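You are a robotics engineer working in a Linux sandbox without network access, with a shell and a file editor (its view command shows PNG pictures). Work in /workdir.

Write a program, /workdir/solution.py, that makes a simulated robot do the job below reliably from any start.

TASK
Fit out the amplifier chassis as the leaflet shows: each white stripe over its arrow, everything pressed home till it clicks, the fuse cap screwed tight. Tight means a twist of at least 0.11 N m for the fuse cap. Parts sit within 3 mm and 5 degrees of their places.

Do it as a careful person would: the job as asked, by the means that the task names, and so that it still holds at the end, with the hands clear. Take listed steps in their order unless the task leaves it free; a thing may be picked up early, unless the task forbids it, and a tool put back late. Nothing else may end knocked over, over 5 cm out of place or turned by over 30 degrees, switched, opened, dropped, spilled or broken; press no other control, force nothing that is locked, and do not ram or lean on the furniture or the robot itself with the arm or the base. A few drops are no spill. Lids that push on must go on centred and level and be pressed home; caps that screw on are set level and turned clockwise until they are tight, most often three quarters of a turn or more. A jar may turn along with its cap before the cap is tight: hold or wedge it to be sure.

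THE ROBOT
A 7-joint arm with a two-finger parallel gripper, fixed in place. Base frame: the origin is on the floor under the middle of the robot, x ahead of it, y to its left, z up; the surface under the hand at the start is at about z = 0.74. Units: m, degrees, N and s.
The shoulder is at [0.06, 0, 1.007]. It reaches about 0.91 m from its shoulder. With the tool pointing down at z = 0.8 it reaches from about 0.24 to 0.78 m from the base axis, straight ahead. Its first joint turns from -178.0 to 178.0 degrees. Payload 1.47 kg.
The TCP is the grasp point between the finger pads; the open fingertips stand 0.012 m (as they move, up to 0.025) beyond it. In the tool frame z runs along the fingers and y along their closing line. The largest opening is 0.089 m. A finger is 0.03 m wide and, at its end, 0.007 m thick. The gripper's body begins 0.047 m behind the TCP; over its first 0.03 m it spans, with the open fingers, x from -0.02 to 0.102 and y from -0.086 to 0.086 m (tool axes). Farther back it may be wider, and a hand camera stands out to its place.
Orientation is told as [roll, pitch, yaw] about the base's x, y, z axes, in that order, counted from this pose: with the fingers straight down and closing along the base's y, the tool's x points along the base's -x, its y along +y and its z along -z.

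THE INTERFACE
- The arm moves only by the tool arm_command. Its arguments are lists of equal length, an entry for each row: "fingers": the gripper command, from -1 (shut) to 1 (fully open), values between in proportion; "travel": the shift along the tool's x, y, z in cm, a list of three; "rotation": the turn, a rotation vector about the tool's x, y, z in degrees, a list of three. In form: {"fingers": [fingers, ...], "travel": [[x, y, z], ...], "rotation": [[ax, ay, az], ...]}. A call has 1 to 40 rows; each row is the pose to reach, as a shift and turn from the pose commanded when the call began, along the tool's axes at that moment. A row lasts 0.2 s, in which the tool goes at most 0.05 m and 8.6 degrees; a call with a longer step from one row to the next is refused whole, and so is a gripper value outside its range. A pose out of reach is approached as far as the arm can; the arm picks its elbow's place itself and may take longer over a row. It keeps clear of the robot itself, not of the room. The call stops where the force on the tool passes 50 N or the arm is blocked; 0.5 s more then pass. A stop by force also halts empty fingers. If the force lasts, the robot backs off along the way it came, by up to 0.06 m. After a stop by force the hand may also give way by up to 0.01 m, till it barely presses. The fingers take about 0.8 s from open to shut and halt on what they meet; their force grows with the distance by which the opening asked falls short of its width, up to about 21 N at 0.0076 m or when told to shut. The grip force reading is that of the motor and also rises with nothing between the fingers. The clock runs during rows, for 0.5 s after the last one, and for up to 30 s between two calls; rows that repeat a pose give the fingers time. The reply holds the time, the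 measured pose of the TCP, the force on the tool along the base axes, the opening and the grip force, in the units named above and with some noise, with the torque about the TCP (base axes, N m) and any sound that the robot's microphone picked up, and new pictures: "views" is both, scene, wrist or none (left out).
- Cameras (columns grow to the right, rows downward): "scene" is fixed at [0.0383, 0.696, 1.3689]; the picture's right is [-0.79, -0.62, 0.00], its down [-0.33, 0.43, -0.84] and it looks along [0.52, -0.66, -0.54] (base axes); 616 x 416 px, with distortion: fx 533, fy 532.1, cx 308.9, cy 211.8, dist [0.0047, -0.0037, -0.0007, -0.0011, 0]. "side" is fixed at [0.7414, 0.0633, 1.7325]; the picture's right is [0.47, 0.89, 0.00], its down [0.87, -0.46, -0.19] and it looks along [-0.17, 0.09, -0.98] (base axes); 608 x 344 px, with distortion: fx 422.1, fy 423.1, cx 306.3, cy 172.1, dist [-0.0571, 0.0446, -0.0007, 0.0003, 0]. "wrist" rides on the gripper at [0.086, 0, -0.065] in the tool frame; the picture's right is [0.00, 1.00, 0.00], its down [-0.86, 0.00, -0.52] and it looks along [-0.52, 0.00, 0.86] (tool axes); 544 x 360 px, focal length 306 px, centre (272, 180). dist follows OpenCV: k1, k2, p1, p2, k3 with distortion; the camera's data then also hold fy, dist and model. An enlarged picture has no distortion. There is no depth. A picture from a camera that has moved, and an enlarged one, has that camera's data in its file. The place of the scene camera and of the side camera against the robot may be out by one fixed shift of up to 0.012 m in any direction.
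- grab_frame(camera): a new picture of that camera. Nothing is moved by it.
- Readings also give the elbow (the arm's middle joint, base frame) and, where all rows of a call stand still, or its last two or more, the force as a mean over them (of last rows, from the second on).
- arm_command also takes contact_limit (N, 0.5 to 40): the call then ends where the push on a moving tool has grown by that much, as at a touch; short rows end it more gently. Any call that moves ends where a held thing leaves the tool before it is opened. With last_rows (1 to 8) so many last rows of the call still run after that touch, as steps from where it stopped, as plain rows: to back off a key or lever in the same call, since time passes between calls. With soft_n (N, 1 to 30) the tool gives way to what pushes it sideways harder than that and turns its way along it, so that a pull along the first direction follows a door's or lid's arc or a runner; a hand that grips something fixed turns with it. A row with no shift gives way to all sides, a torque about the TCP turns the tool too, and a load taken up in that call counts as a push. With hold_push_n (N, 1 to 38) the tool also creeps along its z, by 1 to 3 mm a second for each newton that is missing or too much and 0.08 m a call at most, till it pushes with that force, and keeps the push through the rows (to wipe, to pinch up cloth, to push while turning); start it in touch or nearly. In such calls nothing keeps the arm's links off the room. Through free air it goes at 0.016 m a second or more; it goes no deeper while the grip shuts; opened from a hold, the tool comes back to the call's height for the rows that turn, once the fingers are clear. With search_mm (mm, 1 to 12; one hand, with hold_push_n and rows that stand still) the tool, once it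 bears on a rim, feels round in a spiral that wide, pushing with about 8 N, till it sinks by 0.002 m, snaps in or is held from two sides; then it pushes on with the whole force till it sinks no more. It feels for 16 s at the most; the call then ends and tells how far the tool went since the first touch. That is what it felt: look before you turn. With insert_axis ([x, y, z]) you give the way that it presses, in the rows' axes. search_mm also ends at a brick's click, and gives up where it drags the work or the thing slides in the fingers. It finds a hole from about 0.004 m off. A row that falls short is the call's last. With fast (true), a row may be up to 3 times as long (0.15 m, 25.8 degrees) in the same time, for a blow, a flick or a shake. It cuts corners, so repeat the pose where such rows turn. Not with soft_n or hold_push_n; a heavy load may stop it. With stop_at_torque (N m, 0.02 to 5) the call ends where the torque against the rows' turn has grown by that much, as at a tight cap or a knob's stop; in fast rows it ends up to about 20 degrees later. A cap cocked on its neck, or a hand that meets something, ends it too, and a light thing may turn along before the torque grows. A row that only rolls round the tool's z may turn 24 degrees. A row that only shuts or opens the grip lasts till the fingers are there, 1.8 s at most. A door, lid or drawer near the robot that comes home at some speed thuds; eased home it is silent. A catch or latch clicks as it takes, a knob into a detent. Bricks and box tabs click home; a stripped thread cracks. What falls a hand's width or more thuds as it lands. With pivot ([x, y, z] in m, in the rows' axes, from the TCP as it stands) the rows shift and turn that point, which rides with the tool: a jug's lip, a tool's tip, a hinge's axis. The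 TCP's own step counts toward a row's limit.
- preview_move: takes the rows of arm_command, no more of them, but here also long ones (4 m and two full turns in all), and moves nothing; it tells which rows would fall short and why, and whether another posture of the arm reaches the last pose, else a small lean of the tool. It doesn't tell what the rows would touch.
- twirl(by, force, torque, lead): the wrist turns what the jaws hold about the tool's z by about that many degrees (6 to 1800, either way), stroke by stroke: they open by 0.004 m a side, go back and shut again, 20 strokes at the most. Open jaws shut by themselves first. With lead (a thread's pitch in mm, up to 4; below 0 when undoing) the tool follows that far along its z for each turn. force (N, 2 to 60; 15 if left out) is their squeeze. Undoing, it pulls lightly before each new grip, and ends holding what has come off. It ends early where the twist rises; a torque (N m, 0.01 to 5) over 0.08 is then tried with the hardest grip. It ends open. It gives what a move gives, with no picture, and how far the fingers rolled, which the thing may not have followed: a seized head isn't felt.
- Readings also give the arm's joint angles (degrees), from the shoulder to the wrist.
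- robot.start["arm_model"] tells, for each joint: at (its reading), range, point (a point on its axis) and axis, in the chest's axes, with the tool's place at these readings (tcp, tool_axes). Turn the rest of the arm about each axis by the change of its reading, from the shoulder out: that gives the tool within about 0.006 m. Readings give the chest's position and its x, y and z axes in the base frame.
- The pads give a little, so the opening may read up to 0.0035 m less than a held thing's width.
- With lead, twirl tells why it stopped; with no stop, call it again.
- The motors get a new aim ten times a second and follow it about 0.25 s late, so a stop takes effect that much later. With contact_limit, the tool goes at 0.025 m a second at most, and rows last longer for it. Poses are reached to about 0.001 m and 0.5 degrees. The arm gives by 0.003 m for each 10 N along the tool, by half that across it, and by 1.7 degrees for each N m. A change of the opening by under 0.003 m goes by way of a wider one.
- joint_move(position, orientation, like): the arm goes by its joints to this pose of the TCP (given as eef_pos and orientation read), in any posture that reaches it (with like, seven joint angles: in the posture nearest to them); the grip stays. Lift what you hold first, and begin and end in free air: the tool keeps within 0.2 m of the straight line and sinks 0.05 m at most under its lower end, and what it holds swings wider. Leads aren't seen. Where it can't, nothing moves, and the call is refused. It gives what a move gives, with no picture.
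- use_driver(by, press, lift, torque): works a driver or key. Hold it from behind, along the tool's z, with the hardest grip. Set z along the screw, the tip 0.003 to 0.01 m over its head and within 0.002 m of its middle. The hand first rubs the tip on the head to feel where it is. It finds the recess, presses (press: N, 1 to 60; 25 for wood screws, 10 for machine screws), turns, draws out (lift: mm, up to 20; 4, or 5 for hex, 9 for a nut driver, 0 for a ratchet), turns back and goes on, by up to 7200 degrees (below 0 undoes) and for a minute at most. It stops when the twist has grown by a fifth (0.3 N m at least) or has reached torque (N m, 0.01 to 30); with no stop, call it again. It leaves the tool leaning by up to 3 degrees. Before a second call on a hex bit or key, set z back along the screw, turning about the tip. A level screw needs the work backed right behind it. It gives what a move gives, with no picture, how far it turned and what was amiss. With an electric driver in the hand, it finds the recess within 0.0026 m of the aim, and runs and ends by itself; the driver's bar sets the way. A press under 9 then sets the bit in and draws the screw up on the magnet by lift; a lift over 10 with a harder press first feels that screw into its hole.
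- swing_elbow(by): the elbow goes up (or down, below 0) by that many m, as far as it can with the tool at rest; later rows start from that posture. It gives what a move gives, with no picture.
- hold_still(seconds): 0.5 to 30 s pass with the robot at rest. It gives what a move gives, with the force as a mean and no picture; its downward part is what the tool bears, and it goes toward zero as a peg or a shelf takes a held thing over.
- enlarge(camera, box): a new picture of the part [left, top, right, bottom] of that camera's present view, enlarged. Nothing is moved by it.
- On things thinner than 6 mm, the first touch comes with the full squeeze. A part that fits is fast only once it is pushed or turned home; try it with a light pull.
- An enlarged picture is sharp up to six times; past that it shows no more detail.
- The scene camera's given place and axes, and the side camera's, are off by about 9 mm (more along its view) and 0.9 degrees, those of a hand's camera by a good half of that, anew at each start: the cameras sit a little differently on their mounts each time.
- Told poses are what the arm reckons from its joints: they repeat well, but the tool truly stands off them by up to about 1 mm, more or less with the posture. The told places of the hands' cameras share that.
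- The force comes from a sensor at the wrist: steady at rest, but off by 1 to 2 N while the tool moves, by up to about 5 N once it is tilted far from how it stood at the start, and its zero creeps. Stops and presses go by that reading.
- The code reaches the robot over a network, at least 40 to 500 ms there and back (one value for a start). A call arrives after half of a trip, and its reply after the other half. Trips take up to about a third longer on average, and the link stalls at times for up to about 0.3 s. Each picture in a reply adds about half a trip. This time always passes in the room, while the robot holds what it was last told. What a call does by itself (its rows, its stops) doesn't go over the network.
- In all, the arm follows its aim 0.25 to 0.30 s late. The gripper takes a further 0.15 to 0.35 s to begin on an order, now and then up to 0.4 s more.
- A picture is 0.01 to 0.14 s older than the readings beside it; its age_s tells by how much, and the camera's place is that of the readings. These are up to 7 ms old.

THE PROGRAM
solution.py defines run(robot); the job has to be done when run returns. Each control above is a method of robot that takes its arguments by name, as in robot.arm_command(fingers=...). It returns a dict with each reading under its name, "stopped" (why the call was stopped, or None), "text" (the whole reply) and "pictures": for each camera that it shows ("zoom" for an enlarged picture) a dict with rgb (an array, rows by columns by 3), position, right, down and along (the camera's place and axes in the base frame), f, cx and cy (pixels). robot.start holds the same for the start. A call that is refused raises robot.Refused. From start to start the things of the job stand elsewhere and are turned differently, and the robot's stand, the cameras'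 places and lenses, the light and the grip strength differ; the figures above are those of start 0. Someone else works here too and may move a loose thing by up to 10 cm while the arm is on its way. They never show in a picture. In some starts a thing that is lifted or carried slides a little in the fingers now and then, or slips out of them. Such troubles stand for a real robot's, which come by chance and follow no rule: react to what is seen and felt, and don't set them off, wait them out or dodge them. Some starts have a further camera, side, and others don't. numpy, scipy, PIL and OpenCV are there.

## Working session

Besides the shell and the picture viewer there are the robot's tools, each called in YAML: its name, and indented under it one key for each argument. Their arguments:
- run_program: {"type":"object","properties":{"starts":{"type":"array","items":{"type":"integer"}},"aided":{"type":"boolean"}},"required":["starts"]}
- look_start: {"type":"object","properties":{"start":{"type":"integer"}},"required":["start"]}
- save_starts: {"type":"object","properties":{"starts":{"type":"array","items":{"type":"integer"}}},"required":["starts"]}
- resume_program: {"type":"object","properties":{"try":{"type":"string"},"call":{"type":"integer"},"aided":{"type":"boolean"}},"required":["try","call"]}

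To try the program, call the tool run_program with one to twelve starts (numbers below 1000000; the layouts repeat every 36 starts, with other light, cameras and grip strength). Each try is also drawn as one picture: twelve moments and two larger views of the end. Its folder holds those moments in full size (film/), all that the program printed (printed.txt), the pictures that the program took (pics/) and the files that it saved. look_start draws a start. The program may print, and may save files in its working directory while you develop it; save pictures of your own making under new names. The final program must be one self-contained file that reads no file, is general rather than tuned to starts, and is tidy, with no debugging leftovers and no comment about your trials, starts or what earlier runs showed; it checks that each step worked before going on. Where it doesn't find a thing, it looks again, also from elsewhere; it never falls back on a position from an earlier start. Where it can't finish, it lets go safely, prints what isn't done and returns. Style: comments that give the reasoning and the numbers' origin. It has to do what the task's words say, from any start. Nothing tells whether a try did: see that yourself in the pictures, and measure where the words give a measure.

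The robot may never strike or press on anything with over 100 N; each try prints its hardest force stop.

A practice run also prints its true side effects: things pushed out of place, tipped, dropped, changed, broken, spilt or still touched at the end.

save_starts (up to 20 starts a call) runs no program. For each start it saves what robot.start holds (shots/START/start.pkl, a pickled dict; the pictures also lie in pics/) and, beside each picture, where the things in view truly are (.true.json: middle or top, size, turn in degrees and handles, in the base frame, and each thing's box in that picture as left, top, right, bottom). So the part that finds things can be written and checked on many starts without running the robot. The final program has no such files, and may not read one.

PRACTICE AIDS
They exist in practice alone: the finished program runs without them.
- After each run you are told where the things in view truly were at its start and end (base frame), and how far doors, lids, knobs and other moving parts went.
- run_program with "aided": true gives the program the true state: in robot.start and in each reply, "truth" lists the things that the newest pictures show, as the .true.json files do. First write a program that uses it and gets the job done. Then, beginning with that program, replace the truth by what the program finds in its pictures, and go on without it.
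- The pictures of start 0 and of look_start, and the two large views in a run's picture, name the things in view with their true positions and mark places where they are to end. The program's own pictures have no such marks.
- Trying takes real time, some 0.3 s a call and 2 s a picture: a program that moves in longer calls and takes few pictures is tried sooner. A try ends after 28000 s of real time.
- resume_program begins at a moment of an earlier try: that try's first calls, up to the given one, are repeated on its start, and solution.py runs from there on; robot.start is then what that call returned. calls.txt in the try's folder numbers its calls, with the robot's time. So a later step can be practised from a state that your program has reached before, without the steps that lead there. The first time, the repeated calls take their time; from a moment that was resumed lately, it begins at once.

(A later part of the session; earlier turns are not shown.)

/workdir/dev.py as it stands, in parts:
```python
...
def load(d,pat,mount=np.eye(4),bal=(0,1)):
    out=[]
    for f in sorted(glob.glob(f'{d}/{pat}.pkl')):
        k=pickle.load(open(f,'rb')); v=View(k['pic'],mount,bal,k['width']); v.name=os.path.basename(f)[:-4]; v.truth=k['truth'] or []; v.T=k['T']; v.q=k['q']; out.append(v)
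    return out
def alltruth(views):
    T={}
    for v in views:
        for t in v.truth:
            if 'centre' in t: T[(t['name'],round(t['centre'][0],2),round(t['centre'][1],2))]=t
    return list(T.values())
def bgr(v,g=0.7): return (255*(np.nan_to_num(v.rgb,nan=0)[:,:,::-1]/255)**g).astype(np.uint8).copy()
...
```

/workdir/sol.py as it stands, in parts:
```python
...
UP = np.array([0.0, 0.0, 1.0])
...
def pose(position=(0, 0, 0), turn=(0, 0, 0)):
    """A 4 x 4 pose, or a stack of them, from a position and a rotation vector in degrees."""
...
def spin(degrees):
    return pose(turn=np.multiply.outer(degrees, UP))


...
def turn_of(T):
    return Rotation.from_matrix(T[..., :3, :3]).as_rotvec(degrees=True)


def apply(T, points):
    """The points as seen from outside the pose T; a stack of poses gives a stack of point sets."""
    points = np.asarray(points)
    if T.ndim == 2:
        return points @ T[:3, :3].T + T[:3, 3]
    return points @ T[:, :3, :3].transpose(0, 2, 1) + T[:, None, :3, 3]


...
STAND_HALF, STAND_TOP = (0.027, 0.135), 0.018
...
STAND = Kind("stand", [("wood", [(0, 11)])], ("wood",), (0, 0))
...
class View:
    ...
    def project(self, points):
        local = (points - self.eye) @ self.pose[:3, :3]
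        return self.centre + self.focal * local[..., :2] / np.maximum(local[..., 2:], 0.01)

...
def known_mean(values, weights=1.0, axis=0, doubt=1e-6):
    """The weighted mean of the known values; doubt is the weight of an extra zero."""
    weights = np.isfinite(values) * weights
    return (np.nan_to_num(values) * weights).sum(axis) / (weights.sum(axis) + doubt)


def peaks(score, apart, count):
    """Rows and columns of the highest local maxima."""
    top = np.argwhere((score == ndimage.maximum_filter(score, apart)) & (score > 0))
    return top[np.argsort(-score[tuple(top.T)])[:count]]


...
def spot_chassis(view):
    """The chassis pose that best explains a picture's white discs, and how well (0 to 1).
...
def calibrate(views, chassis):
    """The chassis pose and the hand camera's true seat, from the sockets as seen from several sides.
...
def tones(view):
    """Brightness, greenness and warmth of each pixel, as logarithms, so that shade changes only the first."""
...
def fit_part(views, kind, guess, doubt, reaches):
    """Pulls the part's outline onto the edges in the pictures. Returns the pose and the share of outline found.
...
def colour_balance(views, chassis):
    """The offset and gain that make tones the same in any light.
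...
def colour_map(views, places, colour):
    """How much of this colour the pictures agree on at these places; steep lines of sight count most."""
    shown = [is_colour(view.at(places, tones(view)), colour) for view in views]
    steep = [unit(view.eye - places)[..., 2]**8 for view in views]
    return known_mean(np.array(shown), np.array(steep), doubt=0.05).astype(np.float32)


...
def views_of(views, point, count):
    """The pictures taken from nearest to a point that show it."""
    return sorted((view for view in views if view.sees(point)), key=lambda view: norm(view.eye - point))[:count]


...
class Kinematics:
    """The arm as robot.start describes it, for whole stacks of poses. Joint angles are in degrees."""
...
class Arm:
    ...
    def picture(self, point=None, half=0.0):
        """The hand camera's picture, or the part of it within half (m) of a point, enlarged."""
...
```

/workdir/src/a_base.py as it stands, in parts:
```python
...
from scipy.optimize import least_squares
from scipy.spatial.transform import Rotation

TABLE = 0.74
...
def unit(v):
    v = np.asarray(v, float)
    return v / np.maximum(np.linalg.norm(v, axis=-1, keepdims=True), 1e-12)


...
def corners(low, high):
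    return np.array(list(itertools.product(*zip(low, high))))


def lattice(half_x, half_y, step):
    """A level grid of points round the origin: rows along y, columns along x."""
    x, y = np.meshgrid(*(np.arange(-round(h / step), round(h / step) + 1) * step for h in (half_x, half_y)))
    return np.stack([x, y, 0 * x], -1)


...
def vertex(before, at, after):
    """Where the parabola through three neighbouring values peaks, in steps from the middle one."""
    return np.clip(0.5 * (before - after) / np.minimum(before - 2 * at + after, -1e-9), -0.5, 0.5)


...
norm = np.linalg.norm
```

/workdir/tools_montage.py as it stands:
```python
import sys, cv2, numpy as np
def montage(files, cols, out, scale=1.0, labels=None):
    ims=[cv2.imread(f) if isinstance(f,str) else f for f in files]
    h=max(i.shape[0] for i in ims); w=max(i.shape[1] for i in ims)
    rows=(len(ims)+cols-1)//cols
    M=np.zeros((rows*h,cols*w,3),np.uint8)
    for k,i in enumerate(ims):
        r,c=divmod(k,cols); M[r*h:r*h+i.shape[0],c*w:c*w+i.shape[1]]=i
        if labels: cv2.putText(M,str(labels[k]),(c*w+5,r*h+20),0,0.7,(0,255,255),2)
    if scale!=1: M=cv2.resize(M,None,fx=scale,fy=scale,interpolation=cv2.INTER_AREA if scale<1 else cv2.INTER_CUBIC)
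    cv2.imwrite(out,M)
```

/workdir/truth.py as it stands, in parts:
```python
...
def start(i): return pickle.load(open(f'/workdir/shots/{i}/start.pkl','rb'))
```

```bash
cd /workdir; ./px <<'E'
from dev import *
import re
k=Kinematics(truth.start(23))
for s in (23,25):
  L=pickle.load(open('runs/015_start%d/preview.pkl'%s,'rb'))
  for T,q,t in L:
    if not t.startswith('every') and q[3]<174: print(s,q.round(0).astype(int),'tilt %d'%np.degrees(np.arccos(-T[2,2])),t[18:125])
E
```

```text
23 [  56   59    0   58  -28   45 -119] tilt 28 row 19 (row 19: the arm is stretched; short by 0.037 m and 308.0 degrees; another posture of the arm reache
23 [  54  -28    0  168   -1   28 -177] tilt 11 row 17, 18, 19, 20 (row 17: the arm would meet the robot's body; short by 0.014 m and 6.0 degrees; another 
23 [ 70  50   0  71 -89  57 -64] tilt 72 row 20 (row 20: the arm is stretched; short by 0.049 m and 320.0 degrees; another posture of the arm reache
23 [-59   2   0 139   0  40 133] tilt 0 row 19, 20 (row 19: joint 7 at its end (1 is at the shoulder); short by 0.002 m and 6.0 degrees; another po
23 [-38  63   0  46   0  71 145] tilt 0 row 20 (row 20: joint 7 at its end (1 is at the shoulder); short by 0.003 m and 20.0 degrees; another postu
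23 [-50  30   0  95   0  54 137] tilt 0 row 20 (row 20: joint 7 at its end (1 is at the shoulder); short by 0.001 m and 9.0 degrees; another postur
23 [-44  38   0  79  -2  65 138] tilt 2 row 20 (row 20: joint 7 at its end (1 is at the shoulder); short by 0.001 m and 16.0 degrees; another postu
23 [  51   41    0   91  -42   22 -118] tilt 33 row 18, 19, 20 (row 18: the arm is stretched; short by 0.026 m and 222.0 degrees; another posture of the ar
23 [  39   52    0   69  -11   43 -150] tilt 18 row 19, 20 (row 19: the arm is stretched; short by 0.02 m and 245.0 degrees; another posture of the arm rea
25 [  56   59    0   58  -28   45 -119] tilt 28 row 19 (row 19: the arm is stretched; short by 0.036 m and 305.0 degrees; another posture of the arm reache
25 [  54  -28    0  168   -1   28 -177] tilt 11 row 17, 18, 19, 20 (row 17: the arm would meet the robot's body; short by 0.01 m and 4.0 degrees; another p
25 [ 70  50   0  71 -89  57 -64] tilt 72 row 20 (row 20: the arm is stretched; short by 0.049 m and 319.0 degrees; another posture of the arm reache
25 [-59   2   0 139   0  40 133] tilt 0 row 19, 20 (row 19: joint 7 at its end (1 is at the shoulder); short by 0.002 m and 6.0 degrees; another po
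25 [-38  63   0  46   0  71 145] tilt 0 row 20 (row 20: joint 7 at its end (1 is at the shoulder); short by 0.002 m and 21.0 degrees; another postu
25 [-50  30   0  96   0  54 137] tilt 0 row 20 (row 20: joint 7 at its end (1 is at the shoulder); short by 0.001 m and 9.0 degrees; another postur
25 [-44  38   0  79  -2  65 138] tilt 2 row 20 (row 20: joint 7 at its end (1 is at the shoulder); short by 0.001 m and 16.0 degrees; another postu
25 [  51   41    0   91  -42   22 -118] tilt 33 row 18, 19, 20 (row 18: joint 7 at its end (1 is at the shoulder); short by 0.001 m and 12.0 degrees; anoth
25 [  39   52    0   69  -11   43 -150] tilt 18 row 19, 20 (row 19: the arm is stretched; short by 0.02 m and 240.0 degrees; another posture of the arm rea
```

```bash
cd /workdir && cat >> dev.py <<'E'
RUNS2={int(d.split('start')[1]):d for d in sorted(glob.glob('/workdir/runs/015_*'))}
def prep(d):
    """views (calibrated, balanced), chassis, truth list"""
    f='/workdir/tmp/prep_%s.pkl'%os.path.basename(d)
    if not os.path.exists(f):
        V=load(d,'s??'); C=load(d,'cal?')
        ch=max((spot_chassis(v) for v in V[len(V)//2-1:len(V)//2+2]+[V[len(V)//6]]),key=lambda e:e[0])[1]
        ch,X,n=calibrate(V+C,ch); pickle.dump((ch,X,colour_balance(V+C,ch)),open(f,'wb'))
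    ch,X,bal=pickle.load(open(f,'rb')); V=load(d,'s??',X,bal)
    return V,ch,alltruth(V)
E
./px <<'E'
from dev import *
for s,d in RUNS2.items():
    t=time.time(); V,ch,T=prep(d); print(s,round(time.time()-t,1),end='; ')
V,ch,T=prep(RUNS2[25])
montage([bgr(v) for v in V[::2]][:9]+[bgr(V[17]),bgr(V[19]),bgr(V[20])],4,'tmp/a.png',0.8)
E
```

```text
11 5.3; 16 5.3; 23 4.5; 25 4.6; 26 5.4; 29 4.8; 30 4.6; 32 4.7; 35 5.0; 4 4.7; 
```

View /workdir/tmp/a.png

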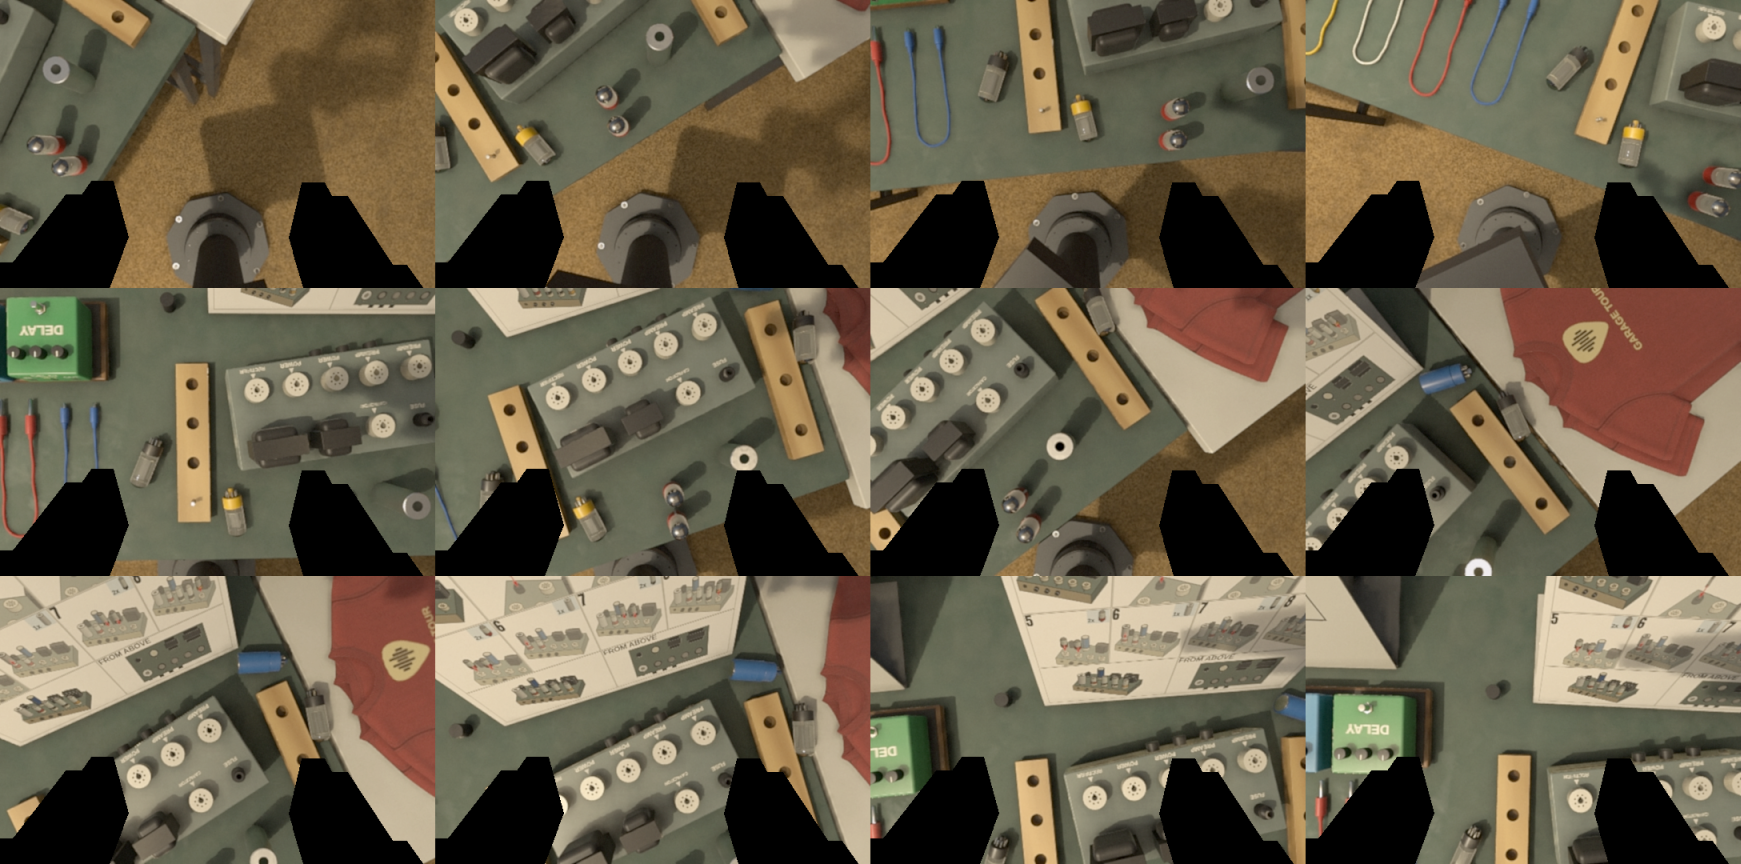

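```bash
cd /workdir && cat > src/d_relief.py <<'E'


# ---------------------------------------------------------------- everything else on the table

def relief(views):
    """Points on whatever rises above the table, by stereo between neighbouring pictures taken from above.

    Only edges and print give points; that is enough to keep the hand away from the things that bear them.
    """
    grains = []
    for view in views:
        # Contrast is evened out locally, because the arm's shadow falls elsewhere in each picture.
        light = cv2.resize(tones(view)[..., 0], None, fx=0.5, fy=0.5, interpolation=cv2.INTER_AREA)
        detail = light - cv2.GaussianBlur(light, (7, 7), 2)
        grains.append(detail / np.sqrt(cv2.blur(detail**2, (3, 3)) + 0.03**2))
    size = grains[0].shape[::-1]
    frame_corners = corners((0, 0), size).astype(np.float32)
    # From the floor up to 0.15 m under the camera, in steps of under a pixel between neighbours.
    nearness = np.linspace(1 / 1.25, 1 / 0.15, 120)
    clouds = []
    for view, grain in zip(views, grains):
        others = np.argsort([norm(view.eye - other.eye) for other in views])[1:6]
        rays = view.rays(2 * frame_corners + 0.5)
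        misfit = []
        for near in nearness:
            gaps = []
            for i in others:
                there = (views[i].project(view.eye + rays / near) - 0.5) / 2
                warp = cv2.getPerspectiveTransform(there.astype(np.float32), frame_corners)
                gap = (cv2.warpPerspective(grains[i], warp, size, borderValue=np.nan) - grain)**2
                # Capping the misfit forgives a neighbour from which the point is hidden.
                gaps.append(np.minimum(cv2.blur(np.nan_to_num(gap, nan=9), (5, 5)), 0.7) + 0 * gap)
            misfit.append(0.7 + known_mean(np.array(gaps) - 0.7, np.float32(1), doubt=0.7))
        misfit = np.array(misfit)
        best = misfit.argmin(0).clip(1, len(nearness) - 2)
        before, at, after = (np.take_along_axis(misfit, best[None] + k, 0)[0] for k in (-1, 0, 1))
        rival = np.where(abs(np.arange(len(nearness))[:, None, None] - best) > 3, misfit, 1).min(0)
        sure = (at < 0.36) & (rival > at + 0.1) & (abs(grain) > 0.5)
        near = np.interp(best + vertex(-before, -at, -after), np.arange(len(nearness)), nearness)
        points = view.eye + view.rays(2 * np.argwhere(sure)[:, ::-1] + 0.5) / near[sure][:, None]
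        # Leads and cloth lie lower than this, and so do most errors of points on the table itself.
        clouds.append(points[points[:, 2] > TABLE + 0.012])
    # A point counts if two more pictures give one within 6 mm of it.
    points = np.vstack(clouds)
    votes = sum(KDTree(cloud).query(points, distance_upper_bound=0.006)[0] < 1 for cloud in clouds if len(cloud))
    return points[votes >= 3]
E
sed -i 's/^from scipy.spatial.transform import Rotation/from scipy.spatial import KDTree\nfrom scipy.spatial.transform import Rotation/' src/a_base.py
cat > t_rel.py <<'E'
from dev import *
def top(V,ch,P,step=.002):
    g=lattice(.5,.5,step)+np.r_[ch[:2,3],.745]
    im=known_mean(np.array([v.at(g) for v in V]),np.array([unit(v.eye-g)[...,2:]**30 for v in V]))
    im=(255*(im[:,:,::-1]/255)**.7*.6).astype(np.uint8).copy()
    P=P[np.argsort(P[:,2])]; ij=((P-g[0,0])[:,:2]/step).round().astype(int); ok=((ij>=0)&(ij<len(g))).all(1)
    col=cv2.applyColorMap((np.clip((P[:,2]-.75)/.25,0,1)**.6*255).astype(np.uint8)[:,None],cv2.COLORMAP_JET)[:,0]
    im[ij[ok,1],ij[ok,0]]=col[ok]
    return im[::-1]
def one(s):
    V,ch,T=prep(RUNS2[s]); t=time.time(); P=relief(V); print(s,len(P),round(time.time()-t,1)); pickle.dump(P,open('tmp/rel%d.pkl'%s,'wb'))
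    return top(V,ch,P)
if __name__=='__main__':
    cv2.setNumThreads(1)
    from multiprocessing import Pool
    S=[int(a) for a in sys.argv[1:]]
    with Pool(2) as p: montage(p.map(one,S),3,'tmp/a.png',1,S)
E
OMP_NUM_THREADS=1 python t_rel.py 25 4 26 30 29 16
```

```text
25 95856 18.9
30 71737 18.7
29 83663 18.3
4 76613 18.9
26 103296 19.4
16 88694 18.9
```

View /workdir/tmp/a.png

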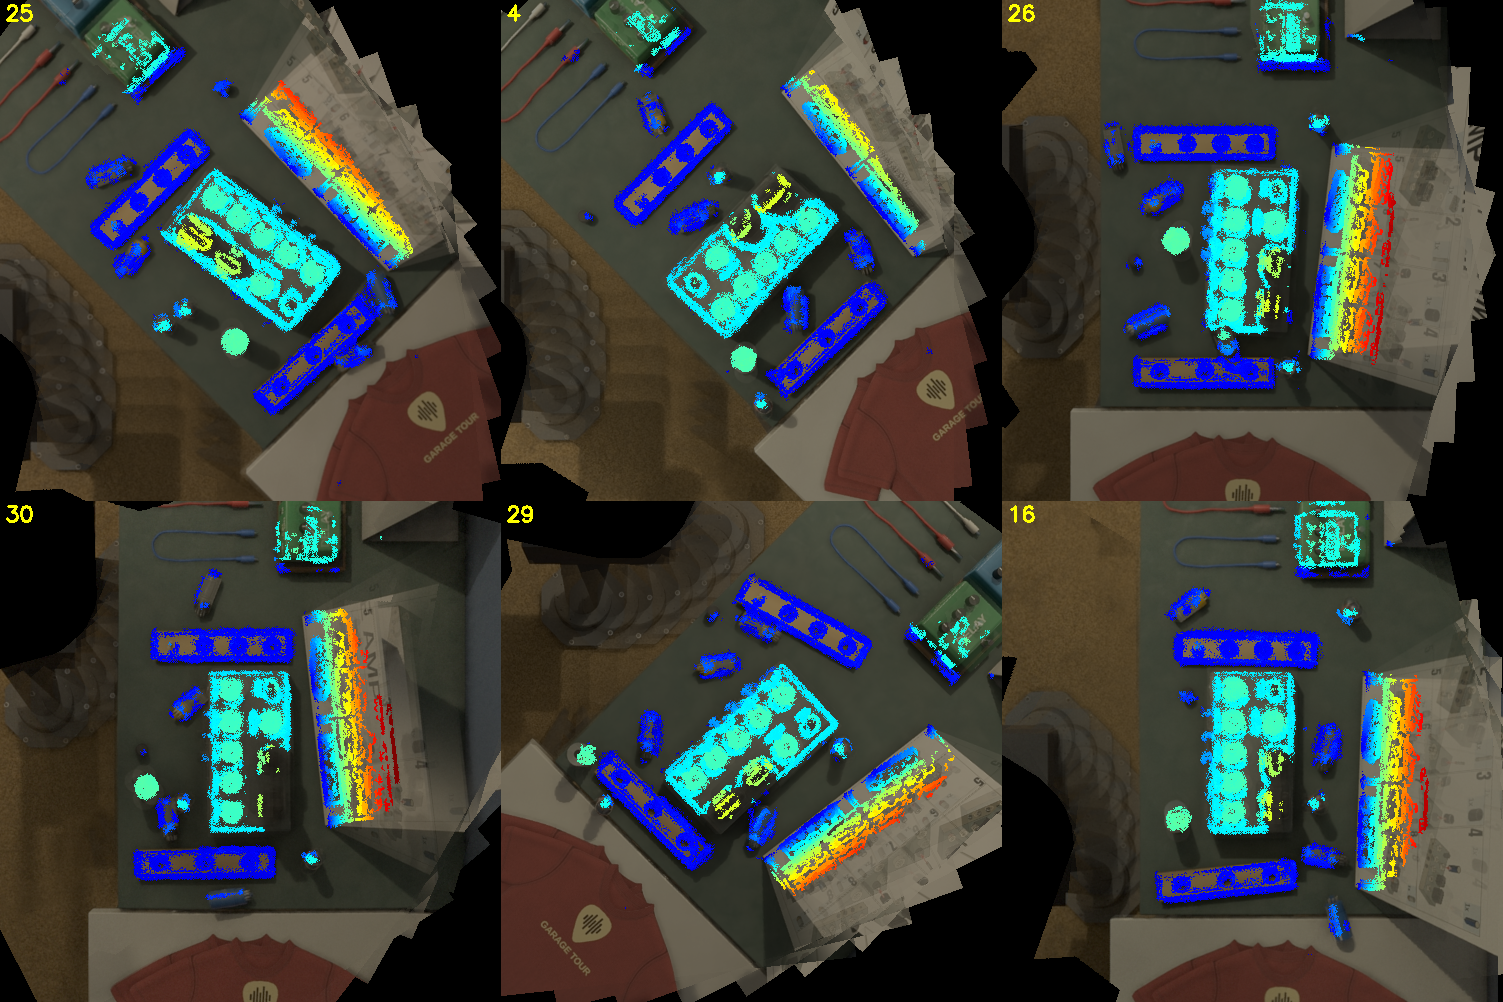

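```bash
cd /workdir && cat > src/d_relief.py <<'E'


# ---------------------------------------------------------------- everything on the table

def relief(views):
    """Points on whatever rises above the table, by stereo between neighbouring pictures taken from above.

    Only edges and print give points; that is enough to keep the hand away from the things that bear them.
    """
    grains = []
    for view in views:
        # Contrast is evened out locally, because the arm's shadow falls elsewhere in each picture.
        light = cv2.resize(tones(view)[..., 0], None, fx=0.5, fy=0.5, interpolation=cv2.INTER_AREA)
        detail = light - cv2.GaussianBlur(light, (7, 7), 2)
        grains.append(np.nan_to_num(detail / np.sqrt(cv2.blur(detail**2, (3, 3)) + 0.03**2), nan=9))
    size = grains[0].shape[::-1]
    edge = corners((0, 0), size).astype(np.float32)
    # Depths from the floor to 0.15 m under the camera, in steps of under a pixel between next neighbours.
    steps = np.arange(120)
    nearness = np.interp(steps, steps[[0, -1]], (1 / 1.25, 1 / 0.15))
    clouds = []
    for view, grain in zip(views, grains):
        support = np.zeros((len(steps),) + grain.shape, np.float32)
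        for i in np.argsort([norm(view.eye - other.eye) for other in views])[1:6]:
            seen = (views[i].project(view.eye + view.rays(2 * edge + 0.5) / nearness[:, None, None]) - 0.5) / 2
            for layer, there in zip(support, seen.astype(np.float32)):
                warped = cv2.warpPerspective(grains[i], cv2.getPerspectiveTransform(there, edge), size, borderValue=9)
                # A neighbour that disagrees counts for nothing, since the point may be hidden from it.
                layer += np.maximum(0.7 - cv2.blur((warped - grain)**2, (5, 5)), 0)
        best = support.argmax(0).clip(1, len(steps) - 2)
        before, at, after = (np.take_along_axis(support, best[None] + k, 0)[0] for k in (-1, 0, 1))
        rival = (support * (abs(steps[:, None, None] - best) > 3)).max(0)
        sure = (at > 0.8) & (at > rival + 0.35) & (abs(grain) > 0.5) & (grain < 9)
        depth = 1 / np.interp(best + vertex(before, at, after), steps, nearness)
        points = view.eye + view.rays(2 * np.argwhere(sure)[:, ::-1] + 0.5) * depth[sure][:, None]
        # Leads and cloth lie lower than this, and so do most errors of points on the table itself.
        clouds.append(points[points[:, 2] > TABLE + 0.012])
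    # A point counts if two more pictures give one within 6 mm of it.
    points = np.vstack(clouds)
    votes = sum(KDTree(cloud).query(points, distance_upper_bound=0.006)[0] < 1 for cloud in clouds)
    return points[votes >= 3]


def find_stands(views, region):
    """The poses of the two stands' top faces."""
    step = norm(region[0, 1] - region[0, 0])
    places = region + (TABLE + STAND_TOP) * UP
    wood = colour_map(views, places, "wood")
    spots = lattice(0.16, 0.16, step)
    scores = []
    # The floor has the colour of wood too, so there must be none right round the stand.
    for angle in range(0, 180, 3):
        beyond = (abs(apply(spin(-angle), spots)[..., :2]) - STAND_HALF).max(-1)
        inside, outside = beyond < 0, (beyond > 0.004) & (beyond < 0.02)
        scores.append(cv2.filter2D(wood, -1, inside / inside.sum() - outside / outside.sum()))
    score, angle = np.max(scores, 0), 3 * np.argmax(scores, 0)
    stands = []
    for peak in map(tuple, peaks(score - 0.3, int(0.1 / step), 4)):
        guess = pose(places[peak], angle[peak] * UP)
        where, share = fit_part(views_of(views, places[peak], 8), STAND, guess, (5, 5, 1, 0.1, 0.1, 3), (6, 4, 2, 1.5, 1))
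        stands.append((share * score[peak], where))
    find_stands.dbg=[round(s,2) for s,_ in stands]
    return [where for share, where in sorted(stands, key=lambda entry: -entry[0])[:2] if share > 0.15]
E
OMP_NUM_THREADS=1 python t_rel.py 25 4 26 30 29 16 11 23 32 35 | tr '\n' ';'
./px <<'E'
from dev import *
for s,d in RUNS2.items():
    V,ch,T=prep(d); t=time.time(); region=lattice(.48,.48,.004)+np.r_[ch[:2,3],0]
    S=find_stands(V,region); o=''
    for w in S:
        g=min((t for t in T if t['name']=='valve stand'),key=lambda t:norm(w[:2,3]-t['centre'][:2]))
        o+=' %s %.1f'%(((w[:3,3]-g['centre']-.009*UP)*1e3).round(1),(turn_of(w)[2]-g['yaw']+90)%180-90)
    print(s,find_stands.dbg,o,'%.1fs'%(time.time()-t))
E
```

```text
25 124424 12.0;4 104028 11.5;11 133339 11.2;23 139781 11.8;26 140801 11.8;30 114593 11.3;29 120933 11.6;16 123243 11.5;32 128042 11.0;35 117509 11.1;11 [np.float32(0.56), np.float32(0.62), np.float32(0.08), np.float32(0.05)]  [ 0.8 -0.9  1.4] 0.3 [ 0.1 -1.3  0.7] -0.2 1.2s
16 [np.float32(0.48), np.float32(0.51), np.float32(0.07), np.float32(0.07)]  [ 0.9 -2.3  0.9] 0.4 [ 0.4 -1.1  0.4] -0.1 1.2s
23 [np.float32(0.63), np.float32(0.56), np.float32(0.12), np.float32(0.17)]  [ 0.6 -1.3  1.3] -0.1 [ 0.6 -0.6  0.9] 0.0 1.2s
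25 [np.float32(0.49), np.float32(0.45), np.float32(0.19), np.float32(0.07)]  [-1.2  1.1  2. ] 0.1 [-0.3  3.   0.7] 0.0 1.1s
26 [np.float32(0.61), np.float32(0.53), np.float32(0.13), np.float32(0.12)]  [-0.8 -1.1  0. ] 0.0 [-0.6 -0.5  0.2] 0.0 1.1s
29 [np.float32(0.69), np.float32(0.59), np.float32(0.12), np.float32(0.08)]  [-1.6 -2.  -0.1] -0.1 [-1.  -0.8 -0.3] 0.0 1.1s
30 [np.float32(0.7), np.float32(0.59), np.float32(0.23), np.float32(0.13)]  [-0.2  0.7 -0.5] -0.1 [ 0.   0.4 -1.2] 0.1 0.9s
32 [np.float32(0.37), np.float32(0.33), np.float32(0.07), np.float32(0.04)]  [1.2 0.7 2.3] -0.0 [-0.6  0.5  1.8] 0.2 1.1s
35 [np.float32(0.74), np.float32(0.58), np.float32(0.1), np.float32(0.09)]  [ 0.5 -0.   0.2] 0.1 [1.4 0.3 0.5] 0.1 1.0s
4 [np.float32(0.65), np.float32(0.52), np.float32(0.21), np.float32(0.07)]  [-0.2 -0.   0.2] -0.3 [-0.2  1.3 -0.4] -0.2 0.9s
```

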